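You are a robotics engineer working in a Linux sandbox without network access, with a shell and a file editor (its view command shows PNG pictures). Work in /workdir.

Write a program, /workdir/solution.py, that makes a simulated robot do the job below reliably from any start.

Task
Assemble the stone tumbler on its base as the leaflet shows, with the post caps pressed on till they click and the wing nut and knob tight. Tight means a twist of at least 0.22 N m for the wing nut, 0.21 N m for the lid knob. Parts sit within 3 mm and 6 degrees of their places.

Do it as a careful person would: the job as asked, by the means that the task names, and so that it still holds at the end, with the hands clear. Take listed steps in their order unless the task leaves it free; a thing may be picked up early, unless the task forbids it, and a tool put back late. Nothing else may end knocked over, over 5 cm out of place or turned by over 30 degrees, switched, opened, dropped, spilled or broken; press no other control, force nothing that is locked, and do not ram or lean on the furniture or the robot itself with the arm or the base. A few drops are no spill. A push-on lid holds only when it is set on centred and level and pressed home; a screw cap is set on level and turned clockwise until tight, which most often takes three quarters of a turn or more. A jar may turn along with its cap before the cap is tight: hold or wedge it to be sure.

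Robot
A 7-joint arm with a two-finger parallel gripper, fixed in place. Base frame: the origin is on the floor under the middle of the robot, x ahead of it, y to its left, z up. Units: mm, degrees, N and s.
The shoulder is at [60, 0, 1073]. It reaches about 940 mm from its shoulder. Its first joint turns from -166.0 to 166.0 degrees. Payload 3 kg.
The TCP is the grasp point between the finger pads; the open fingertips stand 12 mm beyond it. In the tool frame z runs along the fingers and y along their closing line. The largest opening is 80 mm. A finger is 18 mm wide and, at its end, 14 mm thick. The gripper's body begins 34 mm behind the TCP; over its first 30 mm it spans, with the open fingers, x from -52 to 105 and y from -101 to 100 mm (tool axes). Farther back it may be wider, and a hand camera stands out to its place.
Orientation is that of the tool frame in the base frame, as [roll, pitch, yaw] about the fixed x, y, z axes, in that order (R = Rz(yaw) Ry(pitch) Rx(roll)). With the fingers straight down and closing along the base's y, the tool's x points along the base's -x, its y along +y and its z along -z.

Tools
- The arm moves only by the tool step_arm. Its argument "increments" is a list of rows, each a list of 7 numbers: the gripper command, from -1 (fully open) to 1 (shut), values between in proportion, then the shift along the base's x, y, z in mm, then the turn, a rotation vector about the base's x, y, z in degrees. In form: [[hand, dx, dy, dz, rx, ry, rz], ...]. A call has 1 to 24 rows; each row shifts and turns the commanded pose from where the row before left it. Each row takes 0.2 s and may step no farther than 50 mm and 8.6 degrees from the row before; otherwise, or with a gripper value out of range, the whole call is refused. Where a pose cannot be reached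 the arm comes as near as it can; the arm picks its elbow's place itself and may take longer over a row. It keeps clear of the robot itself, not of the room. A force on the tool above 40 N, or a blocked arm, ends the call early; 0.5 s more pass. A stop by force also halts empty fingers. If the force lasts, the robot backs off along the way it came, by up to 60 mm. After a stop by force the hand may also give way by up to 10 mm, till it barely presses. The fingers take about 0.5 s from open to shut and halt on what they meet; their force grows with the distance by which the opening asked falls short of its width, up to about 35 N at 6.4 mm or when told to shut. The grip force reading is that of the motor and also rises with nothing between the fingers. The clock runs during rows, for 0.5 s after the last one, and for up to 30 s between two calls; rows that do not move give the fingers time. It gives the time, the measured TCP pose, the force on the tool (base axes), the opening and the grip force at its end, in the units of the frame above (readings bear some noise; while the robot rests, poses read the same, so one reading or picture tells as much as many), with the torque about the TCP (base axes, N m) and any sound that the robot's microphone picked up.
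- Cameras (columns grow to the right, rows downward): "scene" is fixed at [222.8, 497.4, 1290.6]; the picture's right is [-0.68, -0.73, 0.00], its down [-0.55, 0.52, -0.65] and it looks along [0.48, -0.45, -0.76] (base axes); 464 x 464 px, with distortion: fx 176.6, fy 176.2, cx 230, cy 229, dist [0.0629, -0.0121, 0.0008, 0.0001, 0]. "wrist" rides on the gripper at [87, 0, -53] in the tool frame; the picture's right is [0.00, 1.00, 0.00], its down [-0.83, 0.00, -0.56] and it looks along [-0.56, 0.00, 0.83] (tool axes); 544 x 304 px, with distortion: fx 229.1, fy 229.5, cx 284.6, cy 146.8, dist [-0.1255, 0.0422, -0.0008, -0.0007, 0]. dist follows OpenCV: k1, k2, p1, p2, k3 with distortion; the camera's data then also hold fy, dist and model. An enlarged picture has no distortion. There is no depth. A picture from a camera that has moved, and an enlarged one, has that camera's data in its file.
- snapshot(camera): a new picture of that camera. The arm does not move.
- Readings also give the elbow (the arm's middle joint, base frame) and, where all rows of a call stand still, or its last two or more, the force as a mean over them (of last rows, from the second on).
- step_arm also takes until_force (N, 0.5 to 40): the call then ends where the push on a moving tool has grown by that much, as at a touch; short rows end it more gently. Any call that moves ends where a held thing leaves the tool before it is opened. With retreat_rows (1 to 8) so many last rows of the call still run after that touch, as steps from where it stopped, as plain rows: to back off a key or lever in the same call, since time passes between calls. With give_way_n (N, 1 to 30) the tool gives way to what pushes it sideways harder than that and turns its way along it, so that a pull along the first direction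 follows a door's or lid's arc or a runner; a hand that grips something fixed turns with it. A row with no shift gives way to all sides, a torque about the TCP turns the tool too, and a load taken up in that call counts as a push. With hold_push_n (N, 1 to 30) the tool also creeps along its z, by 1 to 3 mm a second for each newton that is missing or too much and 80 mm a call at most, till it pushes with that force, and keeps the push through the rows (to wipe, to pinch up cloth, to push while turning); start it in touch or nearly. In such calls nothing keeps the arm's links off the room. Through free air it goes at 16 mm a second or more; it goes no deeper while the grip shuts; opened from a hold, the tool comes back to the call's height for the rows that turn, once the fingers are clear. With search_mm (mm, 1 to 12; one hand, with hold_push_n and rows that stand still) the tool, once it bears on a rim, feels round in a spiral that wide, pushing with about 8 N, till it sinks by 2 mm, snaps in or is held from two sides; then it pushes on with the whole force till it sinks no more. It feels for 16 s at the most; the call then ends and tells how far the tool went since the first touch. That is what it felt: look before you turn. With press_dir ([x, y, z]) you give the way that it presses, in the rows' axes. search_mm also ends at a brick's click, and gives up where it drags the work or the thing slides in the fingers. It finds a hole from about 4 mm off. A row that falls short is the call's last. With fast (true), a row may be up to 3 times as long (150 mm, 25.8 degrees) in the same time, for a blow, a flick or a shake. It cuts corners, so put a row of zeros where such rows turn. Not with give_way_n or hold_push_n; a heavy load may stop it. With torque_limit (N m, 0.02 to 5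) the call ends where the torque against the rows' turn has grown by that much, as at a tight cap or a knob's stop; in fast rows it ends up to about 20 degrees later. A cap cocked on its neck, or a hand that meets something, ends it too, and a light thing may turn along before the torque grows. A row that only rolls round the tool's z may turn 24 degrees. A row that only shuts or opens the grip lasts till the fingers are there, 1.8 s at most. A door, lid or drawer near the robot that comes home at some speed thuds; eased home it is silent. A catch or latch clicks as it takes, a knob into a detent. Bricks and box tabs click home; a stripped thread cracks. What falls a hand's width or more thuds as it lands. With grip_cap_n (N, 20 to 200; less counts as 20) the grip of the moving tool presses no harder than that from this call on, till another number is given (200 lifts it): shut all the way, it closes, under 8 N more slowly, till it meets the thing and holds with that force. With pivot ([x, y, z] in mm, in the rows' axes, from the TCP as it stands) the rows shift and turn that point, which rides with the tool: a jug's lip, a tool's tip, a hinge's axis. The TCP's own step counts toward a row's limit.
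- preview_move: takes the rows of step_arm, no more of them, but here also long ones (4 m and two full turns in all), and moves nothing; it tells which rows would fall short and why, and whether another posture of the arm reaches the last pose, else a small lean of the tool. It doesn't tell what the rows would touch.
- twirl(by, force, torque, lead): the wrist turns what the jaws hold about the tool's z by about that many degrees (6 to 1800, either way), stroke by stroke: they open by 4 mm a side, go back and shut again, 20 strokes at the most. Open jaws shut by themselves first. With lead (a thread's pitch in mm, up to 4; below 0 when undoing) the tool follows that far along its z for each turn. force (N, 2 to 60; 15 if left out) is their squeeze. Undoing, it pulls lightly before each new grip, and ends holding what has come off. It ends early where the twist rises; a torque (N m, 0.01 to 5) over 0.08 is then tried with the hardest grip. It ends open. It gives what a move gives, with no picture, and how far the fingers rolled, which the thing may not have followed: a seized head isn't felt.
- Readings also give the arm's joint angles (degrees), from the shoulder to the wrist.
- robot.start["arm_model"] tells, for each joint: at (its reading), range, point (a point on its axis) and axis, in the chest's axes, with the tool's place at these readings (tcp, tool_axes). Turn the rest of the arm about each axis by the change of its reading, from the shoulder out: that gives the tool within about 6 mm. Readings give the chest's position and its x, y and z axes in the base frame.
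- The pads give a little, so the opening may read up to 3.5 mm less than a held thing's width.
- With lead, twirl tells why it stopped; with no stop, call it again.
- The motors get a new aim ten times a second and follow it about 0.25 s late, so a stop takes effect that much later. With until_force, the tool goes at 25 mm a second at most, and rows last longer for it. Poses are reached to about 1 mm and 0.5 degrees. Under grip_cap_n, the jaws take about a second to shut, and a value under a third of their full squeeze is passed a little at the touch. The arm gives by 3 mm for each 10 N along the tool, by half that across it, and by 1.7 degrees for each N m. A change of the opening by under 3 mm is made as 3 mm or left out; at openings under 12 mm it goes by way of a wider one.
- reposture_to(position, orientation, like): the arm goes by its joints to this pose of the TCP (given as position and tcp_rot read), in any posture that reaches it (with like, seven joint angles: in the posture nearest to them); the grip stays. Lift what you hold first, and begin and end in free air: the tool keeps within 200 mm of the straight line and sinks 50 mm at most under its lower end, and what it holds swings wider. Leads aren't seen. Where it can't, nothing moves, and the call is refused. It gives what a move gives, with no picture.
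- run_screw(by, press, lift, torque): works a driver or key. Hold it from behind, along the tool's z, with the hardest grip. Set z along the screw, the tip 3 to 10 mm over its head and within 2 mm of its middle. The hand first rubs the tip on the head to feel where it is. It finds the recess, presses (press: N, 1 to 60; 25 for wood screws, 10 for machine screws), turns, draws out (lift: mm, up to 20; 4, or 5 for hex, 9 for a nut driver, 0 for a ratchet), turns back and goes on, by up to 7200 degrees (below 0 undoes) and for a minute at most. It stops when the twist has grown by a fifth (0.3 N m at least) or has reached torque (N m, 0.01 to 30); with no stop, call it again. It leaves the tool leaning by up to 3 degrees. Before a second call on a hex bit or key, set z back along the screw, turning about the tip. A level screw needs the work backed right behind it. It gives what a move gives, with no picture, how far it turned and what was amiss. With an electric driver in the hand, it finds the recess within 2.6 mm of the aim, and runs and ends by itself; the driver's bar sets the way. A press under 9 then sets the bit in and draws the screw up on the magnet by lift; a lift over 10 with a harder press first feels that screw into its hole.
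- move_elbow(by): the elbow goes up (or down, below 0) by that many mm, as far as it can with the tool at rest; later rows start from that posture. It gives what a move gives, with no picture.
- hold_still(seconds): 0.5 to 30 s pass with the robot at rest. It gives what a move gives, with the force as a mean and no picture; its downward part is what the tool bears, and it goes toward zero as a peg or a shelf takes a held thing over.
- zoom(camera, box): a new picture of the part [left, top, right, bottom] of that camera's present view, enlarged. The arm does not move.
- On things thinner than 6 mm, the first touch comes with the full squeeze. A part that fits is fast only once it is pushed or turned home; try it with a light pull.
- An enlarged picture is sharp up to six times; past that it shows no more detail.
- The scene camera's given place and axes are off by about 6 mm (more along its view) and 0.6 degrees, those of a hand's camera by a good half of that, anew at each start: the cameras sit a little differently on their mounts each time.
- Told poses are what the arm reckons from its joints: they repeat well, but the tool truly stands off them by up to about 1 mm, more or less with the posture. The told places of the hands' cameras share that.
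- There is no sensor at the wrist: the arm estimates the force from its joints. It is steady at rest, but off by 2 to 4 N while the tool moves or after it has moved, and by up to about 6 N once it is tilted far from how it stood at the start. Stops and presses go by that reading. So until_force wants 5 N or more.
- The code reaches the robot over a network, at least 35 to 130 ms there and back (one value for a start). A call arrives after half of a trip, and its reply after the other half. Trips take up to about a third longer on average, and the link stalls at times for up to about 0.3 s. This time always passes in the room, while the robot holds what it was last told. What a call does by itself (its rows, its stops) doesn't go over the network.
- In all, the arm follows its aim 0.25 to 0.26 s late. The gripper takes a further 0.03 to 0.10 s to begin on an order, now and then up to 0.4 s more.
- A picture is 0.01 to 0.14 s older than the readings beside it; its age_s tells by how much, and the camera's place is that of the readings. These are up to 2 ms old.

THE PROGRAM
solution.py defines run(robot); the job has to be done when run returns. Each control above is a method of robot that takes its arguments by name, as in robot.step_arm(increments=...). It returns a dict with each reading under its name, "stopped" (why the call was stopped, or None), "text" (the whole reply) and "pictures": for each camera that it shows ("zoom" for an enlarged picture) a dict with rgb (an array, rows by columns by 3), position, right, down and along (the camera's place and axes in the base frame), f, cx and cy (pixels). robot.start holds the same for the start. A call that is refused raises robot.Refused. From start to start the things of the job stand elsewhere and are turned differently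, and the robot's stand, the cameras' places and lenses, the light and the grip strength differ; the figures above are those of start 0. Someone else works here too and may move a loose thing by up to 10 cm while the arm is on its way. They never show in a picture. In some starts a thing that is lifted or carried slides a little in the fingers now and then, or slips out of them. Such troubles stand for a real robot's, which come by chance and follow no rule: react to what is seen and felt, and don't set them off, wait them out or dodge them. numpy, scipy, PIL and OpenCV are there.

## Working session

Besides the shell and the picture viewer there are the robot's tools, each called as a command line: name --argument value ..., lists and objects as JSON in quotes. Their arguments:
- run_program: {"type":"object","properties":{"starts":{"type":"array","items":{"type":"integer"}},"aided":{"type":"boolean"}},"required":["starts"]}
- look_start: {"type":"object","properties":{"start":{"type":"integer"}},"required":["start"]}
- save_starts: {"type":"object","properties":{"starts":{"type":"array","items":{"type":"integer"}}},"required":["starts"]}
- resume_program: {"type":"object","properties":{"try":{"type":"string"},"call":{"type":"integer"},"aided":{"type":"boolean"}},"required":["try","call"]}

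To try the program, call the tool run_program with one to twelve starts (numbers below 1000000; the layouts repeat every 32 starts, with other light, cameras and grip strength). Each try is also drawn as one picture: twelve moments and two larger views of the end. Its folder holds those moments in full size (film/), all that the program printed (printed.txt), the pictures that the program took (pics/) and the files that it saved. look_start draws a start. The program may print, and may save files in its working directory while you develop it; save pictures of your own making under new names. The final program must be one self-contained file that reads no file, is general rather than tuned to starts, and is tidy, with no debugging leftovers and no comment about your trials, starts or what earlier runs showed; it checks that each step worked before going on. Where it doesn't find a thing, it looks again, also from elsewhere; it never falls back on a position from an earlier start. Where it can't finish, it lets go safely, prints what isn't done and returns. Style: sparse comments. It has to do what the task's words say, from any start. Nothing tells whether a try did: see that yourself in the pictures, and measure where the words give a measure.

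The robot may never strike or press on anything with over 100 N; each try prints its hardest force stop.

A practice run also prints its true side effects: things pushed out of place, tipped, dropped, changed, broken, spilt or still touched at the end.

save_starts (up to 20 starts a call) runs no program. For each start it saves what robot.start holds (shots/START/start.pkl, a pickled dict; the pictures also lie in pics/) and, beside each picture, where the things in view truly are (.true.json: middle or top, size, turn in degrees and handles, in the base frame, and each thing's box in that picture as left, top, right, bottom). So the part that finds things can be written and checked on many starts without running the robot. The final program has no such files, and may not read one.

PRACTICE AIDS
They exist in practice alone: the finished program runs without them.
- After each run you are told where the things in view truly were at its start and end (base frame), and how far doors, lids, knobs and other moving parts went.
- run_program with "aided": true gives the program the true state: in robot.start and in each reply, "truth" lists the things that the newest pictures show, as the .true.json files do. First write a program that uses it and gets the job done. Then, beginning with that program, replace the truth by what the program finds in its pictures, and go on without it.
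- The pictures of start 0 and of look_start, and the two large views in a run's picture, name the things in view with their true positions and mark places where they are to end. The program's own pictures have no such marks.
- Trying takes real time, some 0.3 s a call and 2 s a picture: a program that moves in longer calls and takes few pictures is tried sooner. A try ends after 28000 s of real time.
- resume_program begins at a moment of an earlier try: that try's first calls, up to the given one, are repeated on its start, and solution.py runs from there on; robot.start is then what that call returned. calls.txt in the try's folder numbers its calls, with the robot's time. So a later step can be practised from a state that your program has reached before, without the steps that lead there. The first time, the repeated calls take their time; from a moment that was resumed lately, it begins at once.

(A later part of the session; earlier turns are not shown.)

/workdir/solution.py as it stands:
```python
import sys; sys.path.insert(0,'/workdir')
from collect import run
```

```bash
cd /workdir && cat p5_plan.py
```

```text
# ---------------------------------------------------------------- room for the hand

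CABLE = np.array([(75, -40, 25), (128, -68, 6), (172, -237, 6), (292, -267, 6)], float)
FIXTURES = Shape([box((-13, 13), (-98, 98), (0, 9)),
                  *(Hull([p + d for p in pair for d in square(3, 0) + square(3, -6)]) for pair in zip(CABLE, CABLE[1:])),
                  Hull([(u, v, z) for v in (-130, 480) for u, z in ((195, 0), (195, 4), (380, 215), (384, 215))])])
SHELF_POST = Shape([box((-450, -408), (220, 262), (100, 600))])
HAND = Shape([Hull([(x * w, y * 102, z) for x in (1, -1) for y in (1, -1) for w, z in ((18, -34.3), (20, -60), (15, -98))]),
              Hull([(x * w, y * 34, z) for x in (1, -1) for y in (1, -1) for w, z in ((18, -34.3), (20, -60), (32, -103))]),
              Lathe([(0, 0), (45, 0), (45, 70), (0, 70)], at=(0, 0, -175)),
              box((-53, -18), (-17, 17), (-87, -45)),
              Hull([(92 + x, y, -64 + z) for x, z in ((0, 18), (18, 0), (0, -18), (-18, 0)) for y in (-16, 16)]),
              Hull([(x, y, z + dz) for x, z in ((30, -95), (85, -72)) for y in (-12, 12) for dz in (-7, 7)])])
MARGINS = (2, 4, 7, 12)
CRAMP = np.array([np.inf, 7.0, 2.5, 0.7, 0.0])
LINK_RADIUS = 55.0


def wrist_centres(tools):
    """Where the last joint sits and where the two before it cross."""
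    z = tools[:, :3, 2]
    last = tools[:, :3, 3] - 207 * z
    back = SHOULDER + (0, 0, 150) - last
    return last, last + 88 * unit(back - z * (back * z).sum(1, keepdims=True))


def strain(tools):
    """A cost that grows toward the limits of the arm's reach and of its last joint."""
    stretch = np.linalg.norm(wrist_centres(tools)[1] - SHOULDER, axis=1)
    roll = np.abs(wrap(yaw_of(tools) - azimuth(tools[:, :3, 3]) - np.mean(YAW_RANGE)))
    cost = (np.maximum(stretch - 660, 0) / 28) ** 2 + (np.maximum(310 - stretch, 0) / 45) ** 2 + (roll / 170) ** 4
    return np.where((stretch < 712) & (stretch > 215) & (roll < np.ptp(YAW_RANGE) / 2), cost, np.inf)


@cache
def hand_points(gap):
    """The underside of the hand; the body's points lie 3 mm outside it."""
    body, fingers = HAND.skin(6), finger_shape(gap).skin(5)
    body, fingers = (p[~shape.contains(p + (0, 0, 4))] for p, shape in ((body, HAND), (fingers, finger_shape(gap))))
    points = np.vstack([body + (0, 0, 3), fingers])
    return np.float32(points[np.unique(np.round(points / 2.5), axis=0, return_index=True)[1]].T)


class Terrain:
    """The heights of these (shape, pose) pairs, as a hand that comes straight down meets them."""

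    def __init__(self, things, near):
        self.corner, self.size = np.r_[np.round(near[:2, 3]) - 250.5, 0], 500
        points = np.vstack([apply(pose, shape.skin(2.5)) for shape, pose in things])
        heights = np.full(self.size ** 2, TABLE - 2, np.float32)
        np.maximum.at(heights, self.cells(*(points - self.corner).T[:2]), np.float32(points[:, 2]))
        self.maps = [cv2.dilate(heights.reshape(self.size, -1),
                                cv2.getStructuringElement(cv2.MORPH_ELLIPSE, (2 * m + 1,) * 2)).ravel() for m in MARGINS]
        self.tall = KDTree(points[points[:, 2] > TABLE + 45][::7], 32, balanced_tree=False)

    def cells(self, x, y):
        return x.clip(0, self.size - 1).astype(np.int32) * self.size + y.clip(0, self.size - 1).astype(np.int32)

    def shortfalls(self, tools, gap):
        """How far each pose would have to rise to keep each of the margins."""
        x, y, z = (np.float32(tools[:, i, :3]) @ hand_points(round(gap)) + np.float32(tools[:, i, 3:] - self.corner[i])
                   for i in range(3))
        cells = self.cells(x, y)
        return np.array([(heights.take(cells) - z).max(1) for heights in self.maps]).T

    def link_cost(self, tools):
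        last, wrist = wrist_centres(tools)
        side, forearm = unit(np.cross(tools[:, :3, 2], wrist - last)), unit(SHOULDER + (0, 0, 100) - wrist)
        centres = np.array([(last + wrist) / 2, *(wrist + s * side + f * forearm for s in (-35, 35) for f in (0, 60)),
                            *(wrist + f * forearm for f in range(120, 400, 50))])
        room = self.tall.query(centres, distance_upper_bound=LINK_RADIUS + 25)[0].min(0) - LINK_RADIUS
        return np.where(room > 0, (np.maximum(25 - room, 0) / 12) ** 2, np.inf)

    def rate(self, tools, gap, slack=0.0):
        """Costs, infinite for poses that are out of reach or would touch, and by how much each has to be raised."""
        cost, lift = strain(tools) + self.link_cost(tools), np.zeros(len(tools))
        possible = np.isfinite(cost)
        if possible.any():
            short = self.shortfalls(tools[possible], gap)
            lift[possible] = np.clip(short[:, 2], 0, slack)
            cost[possible] += CRAMP[(short <= lift[possible, None]).sum(1)]
        return cost + lift / 40, lift


# ---------------------------------------------------------------- the parts, and ways to hold them

class Seat(NamedTuple):
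    """Where a part goes. Heights count from the table: its underside, and the top of what it goes onto."""
    kind: str
    z: float
    guide: float = 84.3 + ROD_TOP
    at: tuple = (0, 0)
    slide: float = 0.0


STEPS = [[Seat('spring', 50, POST_TOP, at) for at in POSTS] + [Seat('coupling', 50, SHAFT_TOP)],
         [Seat('platform', 84.3, POST_TOP)],
         [Seat('cap', 89, POST_TOP, at) for at in POSTS],
         [Seat('cushion', 88.6, slide=90)], [Seat('bowl', 98.8)],
         [Seat('spacer', 139, slide=40)], [Seat('nut', 154.5, slide=24)],
         [Seat('lid', 168)], [Seat('washer', 196)], [Seat('knob', 210)]]


class Hold(NamedTuple):
    """The pads meet the part at `level`, `depth` beyond the TCP; the fingertips stay above `floor`."""
    width: float
    level: float
    depth: float = 8.0
    cost: float = 0.0
    yaws: tuple = tuple(range(0, 360, 10))
    floor: float = 0.0
    aside: float = 0.0
    best_tilt: float = 0.0
    tilt_cost: float = 1.0

    @property
    def opening(self):
        return max(self.width + 9, 20)

    @cache
    def ways(self):
        """The tool's poses in the part's frame (tilts by yaws) and the tilts' costs."""
        tools, costs = [], []
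        for tilt, side in product(TILTS, {self.aside, -self.aside}):
            tool = hand_pose((0, side, self.level), 0, tilt) @ frame(z=-self.depth)
            lowest = apply(tool, [(9, 0, 12), (-9, 0, 12)])[:, 2].min()
            tools.append(TURNS @ raised(tool, max(self.floor + 1.5 - lowest, 0)))
            costs.append(self.cost + self.tilt_cost * ((tilt - self.best_tilt) / 16) ** 2)
        return np.array(tools), np.array(costs)


TILTS = (-30, -20, -12, -6, 0, 6, 12, 18, 25, 32, 40)
YAWS = np.arange(0, 360, 10)
TURNS = np.array([frame(yaw=yaw) for yaw in YAWS])
FLATS = (0, 90, 180, 270)
BESIDE_WINGS = tuple((side + d) % 360 for side in (0, 180) for d in range(-30, 31, 10))
HOLDS = {
    'spring': [Hold(18, 25, 3, tilt_cost=0.5), Hold(18, 32, 3, 1.5, tilt_cost=0.5)],
    'coupling': [Hold(27.7, 25, 3, 0, FLATS, tilt_cost=0.5), Hold(27.7, 31, 5, 1.5, FLATS, tilt_cost=0.5)],
    'platform': [Hold(5, 102, 3, tilt_cost=0.5)],
    'cap': [Hold(17.5, 11, 5), Hold(17.5, 16, 5, 1.5), Hold(17.5, 17, 8, 5)],
    'cushion': [Hold(54, 5), Hold(54, 9, cost=4)],
    'bowl': [Hold(4, 64, 3, aside=71.6, best_tilt=30, tilt_cost=0.2)],
    'spacer': [Hold(27.5, 5), Hold(27.5, 9, cost=4)],
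    'nut': [Hold(19, 6, yaws=BESIDE_WINGS), Hold(19, 11, 8, 4, BESIDE_WINGS), Hold(43, 10, 5, 6, (90, 270))],
    'lid': [Hold(35.6, 16, floor=10), Hold(35.6, 24, cost=3)],
    'washer': [Hold(23.5, 5), Hold(23.5, 9, cost=4)],
    'knob': [Hold(30.8, 6), Hold(30.8, 12, cost=4)],
}
AWKWARD = 7.0


def fitting_turns(seat):
    """Indices of the yaws at which the part goes onto its seat."""
    return np.flatnonzero(YAWS % (90 if seat.guide and LOOKS[seat.kind].period == 90 else 10) == 0)


class Part:
    def __init__(self, kind, pose):
        self.kind, self.pose, self.shape = kind, pose, SHAPES[kind]
        self.size = np.hypot(*self.shape.skin(6)[:, :2].T).max()
        self.barred, self.moves = [], 0


class Grasp(NamedTuple):
    cost: float
    part: Part = None
    hold: Hold = None
    tool: np.ndarray = None
    seat: Seat = None


def cheapest(grasps):
    return min(grasps, key=lambda grasp: grasp.cost, default=Grasp(np.inf))


class Bench:
    """What stands where, and what the hand can do there."""

    def __init__(self, base):
        self.base = self.rod = base
        self.loose, self.fitted = [], []
        self.steps = [list(step) for step in STEPS]

    def target(self, seat):
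        return (self.base if seat.guide <= POST_TOP else self.rod) @ frame(*seat.at, seat.z)

    def parts(self, *without):
        return [part for part in self.fitted + self.loose if part not in without]

    def solids(self, parts):
        return [(SHAPES['base'], self.base)] + [(part.shape, part.pose) for part in parts]

    def terrain(self, near, parts):
        return Terrain(self.solids(parts) + [(FIXTURES, self.base), (SHELF_POST, self.base)], near)

    def ceiling(self, *without):
        return max(apply(pose, shape.skin(6))[:, 2].max() for shape, pose in self.solids(self.parts(*without)))

    def rate_seat(self, seat, tools, gap, parts):
        """Costs and lifts for letting go at the seat, with the tool at these poses in the seat's frame."""
        tools = self.target(seat) @ tools
        cost, lift = self.terrain(self.target(seat), parts).rate(tools, gap, seat.slide)
        return cost + strain(raised(tools, seat.guide - seat.z + 20)), lift

    def grasp(self, part, parts, seats=()):
        """The cheapest way to take the part from among `parts`, such that it can go to one of the seats."""
        best, terrain = Grasp(np.inf, part), self.terrain(part.pose, parts)
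        for hold in HOLDS[part.kind]:
            tools, own = hold.ways()
            allowed, useful = np.isin(YAWS, hold.yaws), own < best.cost
            if not useful.any():
                continue
            tools, cost = tools[useful], np.full((useful.sum(), len(YAWS)), np.inf)
            takes = (part.pose @ tools[:, allowed]).reshape(-1, 4, 4)
            taking = terrain.rate(takes, hold.opening)[0]
            for tool in part.barred:
                taking += 6 * (np.abs(takes[:, :3, :3] - tool[:3, :3]).max((1, 2)) < 0.4)
            cost[:, allowed] = own[useful, None] + taking.reshape(len(tools), -1)
            for seat in seats or [None]:
                useful = cost.min(1) < best.cost
                if seat and seat.guide and seat.kind == 'knob':
                    useful &= tools[:, 0, 2, 2] < -0.999
                if not useful.any():
                    break
                total = cost[useful]
                if seat:
                    placing = self.rate_seat(seat, tools[useful].reshape(-1, 4, 4), hold.opening, parts)[0]
                    total = total + np.min([np.roll(placing.reshape(total.shape), k, 1) for k in fitting_turns(seat)], 0)
                tool = tools[useful].reshape(-1, 4, 4)[total.argmin()]
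                best = cheapest([best, Grasp(total.min(), part, hold, tool, seat)])
        return best

    def foreseen(self, part):
        """The cost of fitting this part as the last of its step."""
        seats = [seat for step in self.steps for seat in step]
        step = next(step for step in self.steps if part.kind in [seat.kind for seat in step])
        own = next(seat for seat in step if seat.kind == part.kind)
        done = [seat for seat in seats[:seats.index(step[-1]) + 1] if seat != own]
        waiting = [p for p in self.loose if p is not part and p.kind not in [seat.kind for seat in done]]
        return self.grasp(part, self.fitted + [Part(s.kind, self.target(s)) for s in done] + waiting, [own]).cost

    def next_grasp(self):
        """What to take next: a part for its seat, or one that has to go to a free spot on the table first."""
        step = self.steps[0]
        due = [part for part in self.loose if part.kind in [seat.kind for seat in step]]
        if not due:
            raise Trouble(f'the {step[0].kind} is nowhere to be seen')
        if step[0].kind in ('platform', 'bowl'):
            for part in self.loose:
                if part not in due and apart(part.pose, self.base) < 260 and (later := self.foreseen(part)) > AWKWARD:
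                    clearing = self.clearing(part)
                    if clearing.cost < later - 2:
                        return clearing
        options = []
        for part in due:
            now = self.grasp(part, self.parts(part), [seat for seat in step if seat.kind == part.kind])
            later = self.foreseen(part) if len(due) > 1 and now.cost > 1 else now.cost
            if min(now.cost, later) > 2 * AWKWARD and (clearing := self.clearing(part)).cost < min(now.cost, later) - 4:
                return clearing
            options.append((now.cost - 0.9 * min(later, 30), now))
        best = min(options, key=lambda option: option[0])[1]
        best = best if np.isfinite(best.cost) else self.clearing(best.part)
        if np.isinf(best.cost):
            raise Trouble(f'there is no room to grip the {step[0].kind}')
        return best

    def clearing(self, part):
        """A grasp that moves the part itself or the neighbour that is in its way."""
        options = [self.removal(part)]
        for other in self.loose:
            if options[0].cost > AWKWARD and other is not part and apart(other.pose, part.pose) < 130 + other.size:
                if self.grasp(part, self.parts(part, other)).cost < options[0].cost - 4:
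                    options.append(self.removal(other, part))
        return cheapest(options)

    def removal(self, part, blocked=None):
        """A grasp that takes the part to a free spot; the cost includes that of then taking `blocked`."""
        if part.moves >= 3 or np.isinf(self.grasp(part, self.parts(part)).cost):
            return Grasp(np.inf)
        options = []
        for seat in self.free_spots(part, blocked):
            grasp = self.grasp(part, self.parts(part), [seat])
            if blocked and np.isfinite(grasp.cost):
                freed = self.grasp(blocked, self.parts(part, blocked) + [Part(part.kind, self.target(seat))])
                grasp = grasp._replace(cost=grasp.cost + freed.cost + 2)
            options.append(grasp)
            if sum(np.isfinite(option.cost) for option in options) > 2 or grasp.cost < 4:
                break
        return cheapest(options)

    def free_spots(self, part, blocked=None):
        """Places on the table that are well clear of everything, the best first."""
        u, v = np.meshgrid(np.arange(-220 + part.size, 170, 10), np.arange(-335 + part.size, 330 + part.size, 10))
        spots = np.stack([u.ravel(), v.ravel()], 1)
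        things = self.solids(self.parts(part)) + [(FIXTURES, self.base)]
        points = np.vstack([apply(inv(self.base) @ pose, shape.skin(6)) for shape, pose in things])
        room, tall = (KDTree(p[:, :2]).query(spots)[0] - part.size for p in (points, points[points[:, 2] > 45]))
        reach = np.linalg.norm(spots - apply(inv(self.base), SHOULDER)[:2], axis=1)
        merit = np.minimum(room, 45) + 0.3 * np.minimum(tall, 120) - 0.3 * np.maximum(np.abs(reach - 560) - 130, 0)
        if blocked:
            merit += 0.5 * np.minimum(np.linalg.norm(spots - (inv(self.base) @ blocked.pose)[:2, 3], axis=1) - part.size, 120)
        merit[room < 10] = -np.inf
        for _ in range(10):
            if np.isfinite(merit.max()):
                spot = spots[merit.argmax()]
                merit[np.linalg.norm(spots - spot, axis=1) < 35] = -np.inf
                yield Seat(part.kind, 0, 0, tuple(spot))

    def note(self, part, seat, pose):
        """The part now stands at this seat."""
        part.pose, part.barred = pose, []
        part.moves += 1
        if seat.guide:
            self.loose.remove(part)
            self.fitted.append(part)
            self.steps[0].remove(seat)
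            self.steps = [step for step in self.steps if step]
```

```bash
cd /workdir && cat collect.py && cat t6.py dbg.py load.py bases.py
```

```text
from dbg import *
def run(robot):
    a=Arm(robot); truth={}
    def note(r):
        for t in r.get('truth',[]): truth[(t['name'],*t['centre'])]=t
        return r
    data={'scene':robot.start['pictures']['scene'],'zooms':[],'cal':[],'survey':[]}
    v=View(data['scene']); S=SHAPES['base']; best=None
    for pose,score in base_candidates(v,3):
        uv=v.project(apply(pose,np.vstack([circle(150,0),circle(130,100)]))); h=(uv.max(0)-uv.min(0)).max()/2; c=np.clip((uv.max(0)+uv.min(0))/2,h,v.size-h)
        p=robot.zoom(camera='scene',box=[*map(float,c-h),*map(float,c+h)])['pictures']['zoom']; data['zooms'].append((p,pose)); z=View(p)
        q,s=best_match(S,around(pose,45,3,span(9,3)),[z],step=3); f=Fit(S,q,[z],(5,5,5,0,0,3),reach=3)
        print(untwist(pose),round(score,2),untwist(f.pose),round(s,2),round(f.quality,2))
        if best is None or s*score**.5>best[0]: best=(s*score**.5,f.pose)
    B=best[1]; az=azimuth(B[:3,3]); B=frame(*B[:2,3],730,az-22+wrap(heading(B[:2,0])-az+22,90))
    r0=min(np.linalg.norm(a.point[:2]-SHOULDER[:2]),400); az0=azimuth(a.point)
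    a.move(*[hand_pose(apply(frame(60,0,0,t),(r0,0,1040)),0) for t in np.linspace(az0,az,6)])
    a.move(hand_pose(B[:3,3]+(0,0,270),az,15))
    v=a.snapshot(); data['first']=v
    q,s=best_match(S,around(B,45,3,span(9,3)),[v],step=3); f=Fit(S,q,[v],(5,5,0,0,0,3),reach=3); B=f.pose; print('wrist',untwist(B),s,f.quality)
    box=lambda:apply(B,square(85,0)+square(85,50)+square(60,108))
    views=[a.zoom(box())]
    for yaw,z in((-90,160),(0,160),(90,160),(180,160),(180,280)):
        a.move(hand_pose(B[:3,3]+(0,0,z),az+yaw,15*(z>200)),rest=4); views.append(a.zoom(box()))
        if a.stopped: print(a.stopped)
    data['cal']=views; data['B0']=B
    a.mount,B=calibrate(views,B); data['mount']=a.mount; data['B']=B
    for i,v in enumerate(views):
        v.pose=v.told@a.mount; cv2.imwrite(f'cal{i}.png',draw(v,[(S,B)])[...,::-1])
    for u,vs,turn in((90,(270,90,-90,-270),180),(-120,(-270,-90,90,250),0)):
        for w in vs:
            t=apply(B,(u,w,0)); yaw=unwound(np.clip(wrap(heading(B[:2,0])-azimuth(t)),-60,15)+azimuth(t)+turn,t)
            H=hand_pose((0,0,0),yaw,25); C=a.camera(H); p=t-C[:3,2]*330-C[:3,3]
            d=p[:2]-SHOULDER[:2]; r=np.linalg.norm(d); p[:2]=SHOULDER[:2]+d/r*np.clip(r,330,800 if turn else 680)
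            a.move(hand_pose(p,yaw,25),rest=4)
            if a.stopped: print(u,w,a.stopped)
            vv=[a.view(note(robot.snapshot(camera='wrist'))['pictures']['wrist'])]
            for bx in([110,10,300,250],[260,10,450,250]):
                vv.append(a.view(note(robot.zoom(camera='wrist',box=bx))['pictures']['zoom']))
            data['survey'].append(vv)
    data['truth']=list(truth.values()); print(len(truth),'things',a.reply['t'])
    for v in [data['first'],*data['cal'],*sum(data['survey'],[])]: v.__dict__.pop('tones',None); v.hidden_by=[]
    pickle.dump(data,open('data.pkl','wb'))
from load import *
import sys,time
N={'spring':4,'cap':4}
R={k:([],[]) for k in LOOKS}
for s in STARTS:
    d=load(s); t=time.time(); bl=[(SHAPES['base'],d['B'])]; mid=d['B']@frame(-50,0)
    for k in LOOKS:
        if k=='base': continue
        tr=[p for kk,p in d['parts'] if kk==k]; hit=0
        for p,s1 in likely_places(k,d['views'],mid,(270,480),N.get(k,1)+4):
            q,sc,c=identify(k,p,d['views'],bl)
            near=min([(apart(q,x),kk) for kk,x in d['parts']+[('base',d['B'])]]); ok=any(apart(q,x)<4 for x in tr) or(not tr and c>.5 and near[0]>20)
            R[k][0 if ok else 1].append((round(sc*c**.5,2),round(s1,2),round(sc,2),round(c,2),s,near[1] if near[0]<(100 if near[1] in('base','bowl','lid','platform') else 20) else '-',round(near[0]))); hit+=ok
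        if hit<len(tr): print('MISS',s,k)
    print(s,round(time.time()-t),end='; ')
for k,(a,b) in R.items():
    if a: print('\n',k,'true',*[' '.join(map(str,x))+' |' for x in sorted(a)[:3]],'\n   false',*[' '.join(map(str,x))+' |' for x in sorted(b)[::-1][:6]],end='')
import json, numpy as np, cv2, pickle
from PIL import Image
from core import *
from mont import mont
def pic(path):
    d=json.load(open(path[:-4]+'.json')); d['rgb']=np.asarray(Image.open(path).convert('RGB')); return d
def draw(view,items,blockers=(),k=2,count=400):
    a=view.rgb/255; a=(a/max(np.percentile(a,99.5),.05)).clip(0,1)**.8
    im=cv2.resize((a*255).astype('uint8'),None,fx=k,fy=k,interpolation=cv2.INTER_CUBIC)
    for shape,pose in items:
        P,_=outline(shape,pose,view,blockers,count)
        for u in view.project(P): cv2.circle(im,(int((u[0]*k+(k-1)/2)*8),int((u[1]*k+(k-1)/2)*8)),9,(0,255,0),-1,cv2.LINE_AA,3)
    return im
np.set_printoptions(precision=2,suppress=True,linewidth=160)
from dbg import *
from bases import NAMES
STARTS=[0,1,3,5,6,9,11,14,15]
def load(s):
    d=pickle.load(open(f'/workdir/data/{s}.pkl','rb'))
    for vv in d['survey']:
        for v in vv: v.hidden_by=[(finger_shape(80),v.tool)]
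    d['views']=[vv[0] for vv in d['survey']]
    d['parts']=[(NAMES[t['name']],frame(*t['centre'][:2],d['B'][2,3],t['yaw'])) for t in d['truth']]
    return d
BASES={0:(597,225,0),1:(654,-190,-45),2:(600,329,0),3:(672,-160,-45),4:(600,221,0),5:(594,224,0),6:(645,317,0),7:(591,365,0),8:(600,338,0),9:(345,575,45),10:(660,335,0),11:(675,242,0),12:(261,572,45),13:(648,215,0),14:(495,326,0),15:(705,116,0)}
NAMES={'drive coupling':'coupling','coil spring':'spring','bowl platform':'platform','bowl cushion':'cushion','tumbler bowl':'bowl','steel spacer':'spacer','bowl lid':'lid','nylon washer':'washer','post cap':'cap','wing nut':'nut','lid knob':'knob'}
```

```bash
cd /workdir && cat exp.py mont.py; ls runs; ls runs/026*; cat m6.py | head -80; cat m5.py | head -60
```

```text
from dbg import *
B=frame(597.75,224.3,730,-0.1)
TR={'coupling':[frame(406,40,730,-154)],'spring':[frame(524,30,730),frame(461,331,730),frame(580,379,730),frame(413,138,730)],'platform':[frame(648,-36,730,118)],'cushion':[frame(483,-38,730)],'bowl':[frame(634,498,730)],'spacer':[frame(539,96,730)],'lid':[frame(447,454,730)],'washer':[frame(483,192,730)],'cap':[frame(703,317,730),frame(468,64,730),frame(452,104,730),frame(380,-7,730)],'nut':[frame(655,92,730,-16)],'knob':[frame(504,-116,730)]}
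SZ={'coupling':(22,33),'spring':(11,34),'platform':(95,20),'cushion':(29,10),'bowl':(76,75),'spacer':(16,10),'lid':(77,28),'washer':(14,10),'cap':(11,20),'nut':(24,19),'knob':(18,18)}
n=[0]
def save(view,items,tag):
    n[0]+=1; cv2.imwrite(f'd{n[0]:03d}_{tag}.png',draw(view,items)[...,::-1])
def mk(robot,grip=-1):
    if 'wrist' not in robot.start['pictures'] or 'position' not in robot.start:
        r=robot.hold_still(seconds=0.5); r['pictures']=robot.snapshot(camera='wrist')['pictures']; robot.start=r
    a=Arm(robot); a.mount=twist((1.3,3.41,-2.17),(.39,0,0)); a.grip=grip; return a
def st(a,tag=''):
    r=a.reply; ex={k:v for k,v in r.items() if k not in('stopped','text','t','position','tcp_rot','ft_force','mean force','moment','finger_gap','gripper_force','joint angles','elbow','chest position','chest axes','pictures','truth',"joints allow a turn about the tool's z of")}
    print(f"{tag} t={r['t']} p={a.point} F={a.force} M={r['moment']} gap={a.gap} gf={r['gripper_force']} {(a.stopped or '')[:70]} {ex or ''}")
def bounds(kind,pose,m=5):
    r,h=SZ[kind]; return apply(pose,np.vstack([circle(r+m,-m/2),circle(r+m,h+m/2)]))
def travel(a,goal,z=960):
    up=a.aim.copy(); up[2,3]=max(z,up[2,3]); g=goal.copy(); g[2,3]=max(z,goal[2,3]); a.move(up,g,goal)
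def pick(a,kind,pose,G,gap,z=900,hover=55):
    S=SHAPES[kind]; a.grip=1-gap/40
    travel(a,raised(pose@G,hover),z)
    v=a.zoom(bounds(kind,pose,8))
    p,s=best_match(S,[frame(x,y)@pose for x in span(4,.7) for y in span(4,.7)],[v],step=.7)
    f=Fit(S,p,[v],(3,3,0,0,0,3 if kind in('coupling','platform','nut') else 0),reach=.8); save(v,[(S,f.pose)],kind+'_table')
    print(kind,'at',untwist(f.pose),round(f.quality,2))
    g=f.pose@G; a.move(raised(g,12)); a.move(g,step=3,until_force=8); a.settle(g,.4); st(a,' down')
    held=inv(a.pose)@f.pose
    a.open_to(0); st(a,' shut'); a.move(raised(a.aim,25),step=12); st(a,' up')
    return inhand(a,kind,held)
def inhand(a,kind,held):
    S=SHAPES[kind]; v=a.zoom(bounds(kind,a.pose@held,4))
    f=Fit(S,v.tool@held,[v],(1.5,.5,1.5,1,3,2),about=v.tool,reach=1.); save(v,[(S,f.pose)],kind+'_hand')
    h=inv(v.tool)@f.pose; print('  in hand change',untwist(h@inv(held)),round(f.quality,2)); return h
def place(a,kind,held,target,entry,z=900,force=8,stop=None):
    travel(a,raised(target@inv(held),entry+8),z); held=inhand(a,kind,held); g=target@inv(held)
    a.move(raised(g,entry+2),step=4); a.settle(raised(g,entry+2)); print('  err',untwist(inv(raised(g,entry+2))@a.pose))
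    off=a.aim[:3,3]-a.point
    a.move(raised(a.aim,-(entry+2)-2 if stop is None else -(entry+2)+stop),step=1.5,until_force=force); st(a,' in'); print('  part',untwist(inv(target)@a.pose@held))
    return held
def let_go(a,gap,up=40):
    a.open_to(gap); st(a,' open'); a.move(raised(a.aim,up))
def tr(a,name):
    v=a.snapshot()
def pick0(a,kind,pose,G,gap,z=900,hover=55):
    S=SHAPES[kind]; a.grip=1-gap/40
    travel(a,raised(pose@G,hover),z)
    v=a.zoom(bounds(kind,pose,8))
    p,s=best_match(S,[frame(x,y)@pose for x in span(4,.7) for y in span(4,.7)],[v],step=.7)
    f=Fit(S,p,[v],(3,3,0,0,0,3 if kind in('coupling','platform','nut') else 0),reach=.8); save(v,[(S,f.pose)],kind+'_table')
    print(kind,'at',untwist(f.pose),round(f.quality,2))
    g=f.pose@G; a.move(raised(g,12)); a.move(g,step=3,until_force=8); a.settle(g,.4); st(a,' down')
    held=inv(a.pose)@f.pose
    a.open_to(0); st(a,' shut'); a.move(raised(a.aim,25),step=12); st(a,' up')
    inhand(a,kind,held); return held
def over(a,kind,held,target,entry,z=900):
    travel(a,raised(target@inv(held),entry+8),z); inhand(a,kind,held); g=target@inv(held)
    a.move(raised(g,entry+2),step=4); a.settle(raised(g,entry+2)); print('  err',untwist(inv(raised(g,entry+2))@a.pose))
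def part(a,held,target,tag=''):
    st(a,tag); print('    part',untwist(inv(target)@a.pose@held))
def look(a,kind,T,tag,yaw=0,free=(.1,.1,4,0,0,0)):
    travel(a,hand_pose(T[:3,3]*(1,1,0)+(0,0,965),yaw),975)
    v=a.zoom(bounds(kind,T,20)); f=Fit(SHAPES[kind],T,[v],free,reach=2); save(v,[(SHAPES[kind],f.pose)],tag); print('  z',untwist(f.pose),f.quality)
R=frame(597.2,224.9,730,-0.1)
def wing(psi,z,r=22.5): return frame(R[0,3],R[1,3],z,psi)@hand_pose((r,0,0),0,12)
def nutlook(a,psi,z):
    S=SHAPES['nut']; T=frame(R[0,3],R[1,3],z,psi); v=a.zoom(bounds('nut',T,8))
    p,s=best_match(S,[T@frame(0,0,dz,y) for dz in span(5,1) for y in span(20,2.5)],[v]); f=Fit(S,p,[v],(.3,.3,3,0,0,5),reach=.8); save(v,[(S,f.pose)],'nut'); print('  nut',untwist(f.pose),round(f.quality,2)); return f.pose
import sys, numpy as np
from PIL import Image, ImageDraw
def mont(files, cols=3, w=600, out='/workdir/v.png', gam=True):
    ims=[]
    for f in files:
        im=Image.open(f).convert('RGB') if isinstance(f,str) else Image.fromarray(f)
        if gam:
            a=np.asarray(im).astype(float)/255
            a=(a/max(np.percentile(a,99.5),0.05)).clip(0,1)**0.8
            im=Image.fromarray((a*255).astype('uint8'))
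        im=im.resize((w,int(w*im.height/im.width)),Image.LANCZOS)
        if isinstance(f,str): ImageDraw.Draw(im).text((4,4),f.split('/')[-1],fill=(255,0,0))
        ims.append(im)
    rows=[ims[i:i+cols] for i in range(0,len(ims),cols)]
    H=sum(max(i.height for i in r) for r in rows)
    W=Image.new('RGB',(w*min(cols,len(ims)),H)); y=0
    for r in rows:
        for k,i in enumerate(r): W.paste(i,(k*w,y))
        y+=max(i.height for i in r)
    W.save(out)
if __name__=='__main__':
    mont(sys.argv[3:],int(sys.argv[1]),int(sys.argv[2]))
002_start0
003_start0
004_start0
005_start0
006_start0
007_start0
008_start0
009_start0
010_start0
011_start0
012_start0
013_start0
014_start0
015_start0
016_start0
017_start0
018_start0
019_start0
020_start0
021_start0
022_start0
023_start0
024_start0
025_start0
025_start1
026_start11
026_start14
026_start15
026_start3
026_start5
026_start6
026_start9
runs/026_start11:
cal0.png
cal1.png
cal2.png
cal3.png
cal4.png
cal5.png
calls.txt
data.pkl
film
film.png
pics
printed.txt
solution.py

runs/026_start14:
cal0.png
cal1.png
cal2.png
cal3.png
cal4.png
cal5.png
calls.txt
data.pkl
film
film.png
pics
printed.txt
solution.py

runs/026_start15:
cal0.png
cal1.png
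cal2.png
cal3.png
cal4.png
cal5.png
calls.txt
data.pkl
film
film.png
pics
printed.txt
solution.py

runs/026_start3:
cal0.png
cal1.png
cal2.png
cal3.png
cal4.png
cal5.png
calls.txt
data.pkl
film
film.png
pics
printed.txt
solution.py

runs/026_start5:
cal0.png
cal1.png
cal2.png
cal3.png
cal4.png
cal5.png
calls.txt
data.pkl
film
film.png
pics
printed.txt
solution.py

runs/026_start6:
cal0.png
cal1.png
cal2.png
cal3.png
cal4.png
cal5.png
calls.txt
data.pkl
film
film.png
pics
printed.txt
solution.py

runs/026_start9:
cal0.png
cal1.png
cal2.png
cal3.png
cal4.png
cal5.png
calls.txt
data.pkl
film
film.png
pics
printed.txt
solution.py
from meas import *
from mont import mont
L=lambda n,r=4:load(f'runs/{r:03d}_start0/pics/{n:03d}_zoom.png')
d=np.array([1.3,3.41,-2.17,.39,0,0])
def tri(obs,k):
    A=np.zeros((3,3));b=np.zeros(3);rs=[]
    for n,(u,v) in obs:
        c=corrected(L(n,5),d); r=c.ray(np.array([(u+.5)*k-.5,(v+.5)*k-.5])); r/=np.linalg.norm(r); M=np.eye(3)-np.outer(r,r); A+=M;b+=M@c.p; rs.append((M,c.p))
    X=np.linalg.solve(A,b); return X.round(2),[round(np.linalg.norm(M@(X-p)),2) for M,p in rs]
k=544/500
print(tri([(18,(237,174)),(23,(252,177))],k),tri([(19,(254,193)),(24,(235,195))],k))
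print(tri([(17,(245,157.5)),(22,(235,162.5))],k))
c=corrected(L(17,5),d)
for z in (795,796): print(c.hit((np.array([(215,132),(276,132),(276,183),(214,183)])+.5)*k-.5,z).round(2))
c=corrected(L(59),d); a=np.radians(-16); ex=np.array([np.cos(a),np.sin(a),0]); ey=np.array([-np.sin(a),np.cos(a),0]); O=np.array([654.27,91.06,730])
for (u,v),s in [((1593,311),-2),((1724,361),-2),((1721,506),2),((1622,511),2),((1620,457),-2),((1504,403),-2),((1521,316),-2),((1155,338),-2),((1021,406),-2),((1033,548),2),((1131,541),2),((1125,486),-2),((1243,419),-2)]:
    r=c.ray(np.array([(u-930-1)/3+120,(v-1)/3])); t=((O+ey*s-c.p)@ey)/(r@ey); X=c.p+t*r-O; print((X@ex).round(1),X[2].round(1))
# bowl profile, base outline
c=load('runs/002_start0/pics/003_zoom.png'); c2=corrected(L(74),d); ims=[]
for c,X in ((c2,np.array([634,496.5,730])),(c,np.array([634,498,730.]))):
    if c is not c2:
        c.cx+=0; 
        p=dict(tx=0,ty=0,tz=0,rx=0,ry=0,rz=0); solve(p,['tx','ty','tz'],[(c,lambda p,c:[circ(c,634,498,805,73.7),circ(c,634,498,770,15)])],(10,6,3,2)); c=corrected(c,np.array(list(p.values())))
    im=cv2.resize(c.rgb,None,fx=3,fy=3,interpolation=cv2.INTER_CUBIC); im=((im/255)**.6*255).astype('uint8')
    for r,z in ((74,75),(73.5,65),(72,55),(69,45),(64,35),(57,25),(48,15),(36,0)):
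        for u in c.proj(circ(c,X[0],X[1],X[2]+z,r,'near',80)[0])*3+1: cv2.circle(im,(int(u[0]),int(u[1])),1,(255,0,0),-1)
    u=(c.proj(X+[0,0,50])*3).astype(int); ims.append(im[max(u[1]-400,0):u[1]+400,max(u[0]-450,0):u[0]+450])
mont(ims,2,900,gam=False)
from meas import *
from mont import mont
L=lambda n,r=4:load(f'runs/{r:03d}_start0/pics/{n:03d}_zoom.png')
p=dict(tx=1.3,ty=3.41,tz=-2.17,rx=.39,ry=0,rz=0)
d=np.array(list(p.values()))
ims=[]
for n in (57,59):
    c=corrected(L(n),d); ims.append(cv2.resize(c.rgb[:,120:430],None,fx=3,fy=3,interpolation=cv2.INTER_CUBIC))
cv2.imwrite('v.png',np.hstack(ims)[...,::-1])
p.update(x=654,y=91,h=5,r=8.7,z=742,R=9.5,cx=467,cy=63,cr=9,cz=748,kx=503.3,ky=-117,kr=15,kz=746.5,kR=16,sx=523,sy=29,sr=9.5,sz=762.5,sb=731.5,si=6.3,
 bx=597.7,by=223.8,a=-0.2,pr=4,pt=2.5,pz=830,st=7,ss=10,s1=795,s2=793.5,qx=547.7,qy=173.8,ux=647.7,uy=273.8)
nut=lambda p,c:[circ(c,p['x'],p['y'],p['z'],p['h']),circ(c,p['x'],p['y'],p['z'],p['r'],'near'),circ(c,p['x'],p['y'],730.8,p['R'],'near')]
o=solve(p,['x','y','h','r','z','R'],[(L(57),nut),(L(59),nut)])
cap=lambda p,c:[circ(c,p['cx'],p['cy'],p['cz'],p['cr'],'far'),circ(c,p['cx'],p['cy'],730.3,p['cr'],'near'),sil(c,p['cx'],p['cy'],731,747,p['cr'])]
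o+=solve(p,['cx','cy','cr','cz'],[(L(52),cap),(L(54),cap)])
kn=lambda p,c:[circ(c,p['kx'],p['ky'],p['kz'],p['kr'],'far'),circ(c,p['kx'],p['ky'],730,p['kR'],'near')]
o+=solve(p,['kx','ky','kr','kz','kR'],[(L(62),kn),(L(64),kn)])
sp=lambda p,c:[circ(c,p['sx'],p['sy'],p['sz'],p['sr'],'far'),circ(c,p['sx'],p['sy'],p['sb'],p['sr'],'near'),sil(c,p['sx'],p['sy'],733,761,p['sr'],30)]
o+=solve(p,['sx','sy','sr','sz','sb'],[(L(32),sp),(L(34),sp)],(10,8,6,5,5))
sh=lambda p,c:sq(p['bx'],p['by'],p['s1'],p['st'],p['a'])[0]+[sq(p['bx'],p['by'],p['s2'],p['ss'],p['a'])[0][i] for i in ((0,1,2) if c.p[0]<560 else (1,2,3))]
o+=solve(p,['bx','by','a','s1','s2','st','ss'],[(L(17,5),sh),(L(22,5),sh)])
po=lambda X,Y:lambda p,c:[circ(c,p[X],p[Y],p['pz'],p['pt']),sil(c,p[X],p[Y],785,827,p['pr'],30)]
o+=solve(p,['qx','qy','ux','uy','pz','pt','pr'],[(L(18,5),po('qx','qy')),(L(23,5),po('qx','qy')),(L(19,5),po('ux','uy')),(L(24,5),po('ux','uy'))],(8,5,3,2,2))
mont(o,4,470,gam=False,out='v1.png')
```

View /workdir/start0/pics/000_scene.png

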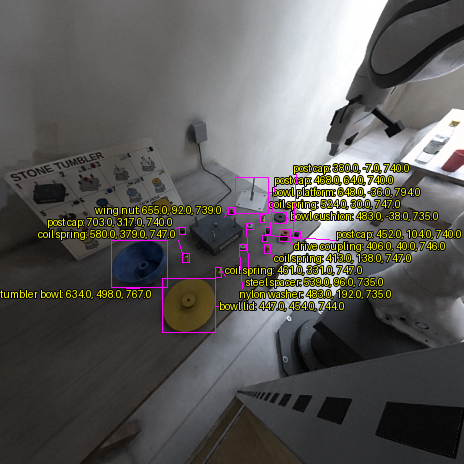

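```bash
cd /workdir && for n in 010 017 018 019 022 024; do echo "=== $n"; cat runs/${n}_start0/solution.py; done
```

```text
=== 010
import sys; sys.path.insert(0,'/workdir')
from exp import *
def look(a,kind,T,tag,yaw=0):
    travel(a,hand_pose(T[:3,3]*(1,1,0)+(0,0,965),yaw),975)
    v=a.zoom(bounds(kind,T,20)); f=Fit(SHAPES[kind],T,[v],(.1,.1,4,0,0,0),reach=2); save(v,[(SHAPES[kind],f.pose)],tag); print('  z',f.pose[2,3],f.quality)
def run(robot):
    a=mk(robot); R=frame(597.2,224.9,730,-0.1)
    P=frame(649,513,730); az=azimuth(P[:3,3])
    G=frame(yaw=az)@frame(0,-71.6,0)@hand_pose((0,0,67),180,35)
    h=pick0(a,'bowl',P,G,24,z=1000)
    h=inhand(a,'bowl',h)
    T=R@frame(0,0,98,-90)
    over(a,'bowl',h,T,115,z=1020)
    a.move(raised(a.aim,-50),step=5,until_force=6); part(a,h,T,' mid')
    a.move(raised(a.aim,-70),step=2.5,until_force=8); part(a,h,T,' low')
    inhand(a,'bowl',h)
    let_go(a,24,80); look(a,'bowl',T,'bowl_on')
    h=pick0(a,'spacer',TR['spacer'][0],hand_pose((0,0,13),0),44,z=990)
    T=R@frame(0,0,138)
    over(a,'spacer',h,T,75,z=990)
    a.move(raised(a.aim,-(a.point[2]-910.5)),step=3,until_force=6); part(a,h,T,' low')
    let_go(a,40,50); look(a,'spacer',T,'spacer_on')
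=== 017
import sys; sys.path.insert(0,'/workdir')
from exp import *
def tq(a):
    r=a.point-R[:3,3]; return np.cross(r,a.force)[2]/1000
def run(robot):
    a=mk(robot,.72); z=878.5
    psi=-130
    for d in range(-145,-124,5): a.follow([wing(d,z+17.5)],0)
    a.open_to(20); a.move(raised(a.aim,28),step=8); a.follow([wing(-125+d,z+45) for d in np.arange(7.5,181,7.5)]); psi=55
    p=nutlook(a,psi,z); psi+=wrap(heading(p[:3,0])-psi,180)
    a.move(wing(psi,z+18),step=3,until_force=6); a.open_to(11)
    for k in range(45):
        psi-=4; a.follow([wing(psi,z+18)],3); st(a,f'{psi:.0f} {heading(a.point-R[:3,3]):.1f} {tq(a):.3f}')
        if tq(a)>.75 or a.stopped: break
=== 018
import sys; sys.path.insert(0,'/workdir')
from exp import *
def run(robot):
    a=mk(robot,.72); z=878.5
    a.follow([wing(d,z+18) for d in range(-54,-30,4)]); a.open_to(20); a.move(raised(a.aim,80),step=10)
    a.move(hand_pose((500,200,1000),0))
    print(robot.reposture_to(position=[500,200,1000],orientation=[180,0,180],like=[24,0,0,130,0,50,24])['text']); a.follow([],1); a.aim=a.pose
    h=pick0(a,'lid',TR['lid'][0],hand_pose((0,0,23),50),56,z=1000)
    T=R@frame(0,0,168,-30)
    over(a,'lid',h,T,46,z=1000)
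    a.move(raised(a.aim,-52),step=2,until_force=8); part(a,h,T,' low')
    let_go(a,50,50); look(a,'lid',T,'lid_on')
    h=pick0(a,'washer',TR['washer'][0],hand_pose((0,0,13),16),40,z=1000)
    T=R@frame(0,0,196)
    over(a,'washer',h,T,18,z=1000)
    a.move(raised(a.aim,-24),step=2,until_force=8); part(a,h,T,' low')
    let_go(a,36,50); look(a,'washer',T,'washer_on')
    h=pick0(a,'knob',TR['knob'][0],hand_pose((0,0,13.5),0),46,z=1000)
    T=R@frame(0,0,206,60)
    over(a,'knob',h,T,9,z=1000)
    a.move(raised(a.aim,-14),step=1,until_force=6); part(a,h,T,' low')
    print(a.reply['text'])
=== 019
import sys; sys.path.insert(0,'/workdir')
from exp import *
def run(robot):
    a=mk(robot)
    for k in range(6):
        h=pick0(a,'lid',TR['lid'][0],hand_pose((0,0,23),50),56,z=800)
        a.move(raised(a.aim,100)); st(a); inhand(a,'lid',h)
        a.move(raised(a.aim,-115)); st(a); a.move(raised(a.aim,-14),step=2,until_force=6); st(a); let_go(a,50,50)
=== 022
import sys; sys.path.insert(0,'/workdir')
from exp import *
def run(robot):
    a=mk(robot); R=frame(596.6,223.8,730)
    h=pick0(a,'lid',TR['lid'][0],hand_pose((0,0,23),50),56,z=1000)
    T=R@frame(0,0,168,-30)
    over(a,'lid',h,T,46,z=1000)
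    a.move(raised(a.aim,-52),step=2,until_force=8); part(a,h,T,' low')
    let_go(a,50,50); look(a,'lid',T,'lid_on')
    h=pick0(a,'washer',TR['washer'][0],hand_pose((2,0,15),16,-20),40,z=1000)
    T=R@frame(0,0,196)
    over(a,'washer',h,T,18,z=1000)
    a.move(raised(a.aim,-24),step=2,until_force=8); part(a,h,T,' low')
    let_go(a,36,50); look(a,'washer',T,'washer_on')
    h=pick0(a,'knob',TR['knob'][0],hand_pose((0,0,13.5),0),46,z=1000)
    T=R@frame(0,0,206,60)
    over(a,'knob',h,T,9,z=1000)
    a.move(raised(a.aim,-14),step=1,until_force=6); part(a,h,T,' low')
    for k in range(3):
        r=robot.twirl(by=900,force=15,torque=0.35,lead=1); print(r['text']); a.read(r); a.aim=a.pose; a.grip=1-a.gap/40
        T=R@frame(0,0,208); v=a.zoom(bounds('knob',T,12)); save(v,[(SHAPES['knob'],T)],'knob')
=== 024
import sys; sys.path.insert(0,'/workdir')
from exp import *
def run(robot):
    a=mk(robot,1); R=frame(596.6,223.8,730)
    h=pick0(a,'lid',TR['lid'][0],hand_pose((0,0,23),50),56,z=1000)
    T=R@frame(0,0,168,-30)
    over(a,'lid',h,T,46,z=1000)
    a.move(raised(a.aim,-52),step=2,until_force=8); part(a,h,T,' low')
    let_go(a,50,50); look(a,'lid',T,'lid_on')
    h=pick0(a,'washer',TR['washer'][0],hand_pose((2,0,15),16,-20),40,z=1000)
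    T=R@frame(0,0,196)
    over(a,'washer',h,T,18,z=1000)
    a.move(raised(a.aim,-24),step=2,until_force=8); part(a,h,T,' low')
    let_go(a,36,50); look(a,'washer',T,'washer_on')
    h=pick0(a,'knob',TR['knob'][0],hand_pose((0,0,13.5),0),46,z=1000)
    T=R@frame(0,0,206,60)
    over(a,'knob',h,T,9,z=1000)
    a.move(raised(a.aim,-14),step=1,until_force=6); part(a,h,T,' low')
    def kn():
        r=robot.zoom(camera='wrist',box=[240,120,330,220]); return [(t['centre'][2],t['yaw']) for t in r['truth'] if 'knob' in t['name']]
    print(robot.zoom(camera='wrist',box=[240,120,330,220])['truth'][:2])
    for k in range(4):
        r=robot.twirl(by=1800,force=15,torque=0.35,lead=1); print(r['fingers rolled'],r['stopped'],r['position']); a.read(r); a.aim=a.pose; a.grip=1-a.gap/40
        if a.stopped: break
    print(kn())
    a.move(hand_pose(a.point,120))
    for k in range(8):
        a.follow([a.aim@frame(yaw=3)],3); st(a,'free')
    a.open_to(0); print(kn())
    for k in range(30):
        a.follow([a.aim@frame(yaw=4)],3); st(a,f'{yaw_of(a.pose):.1f} {kn() if k%2 else ""}')
        if abs(a.reply['moment'][2])>.9: break
```

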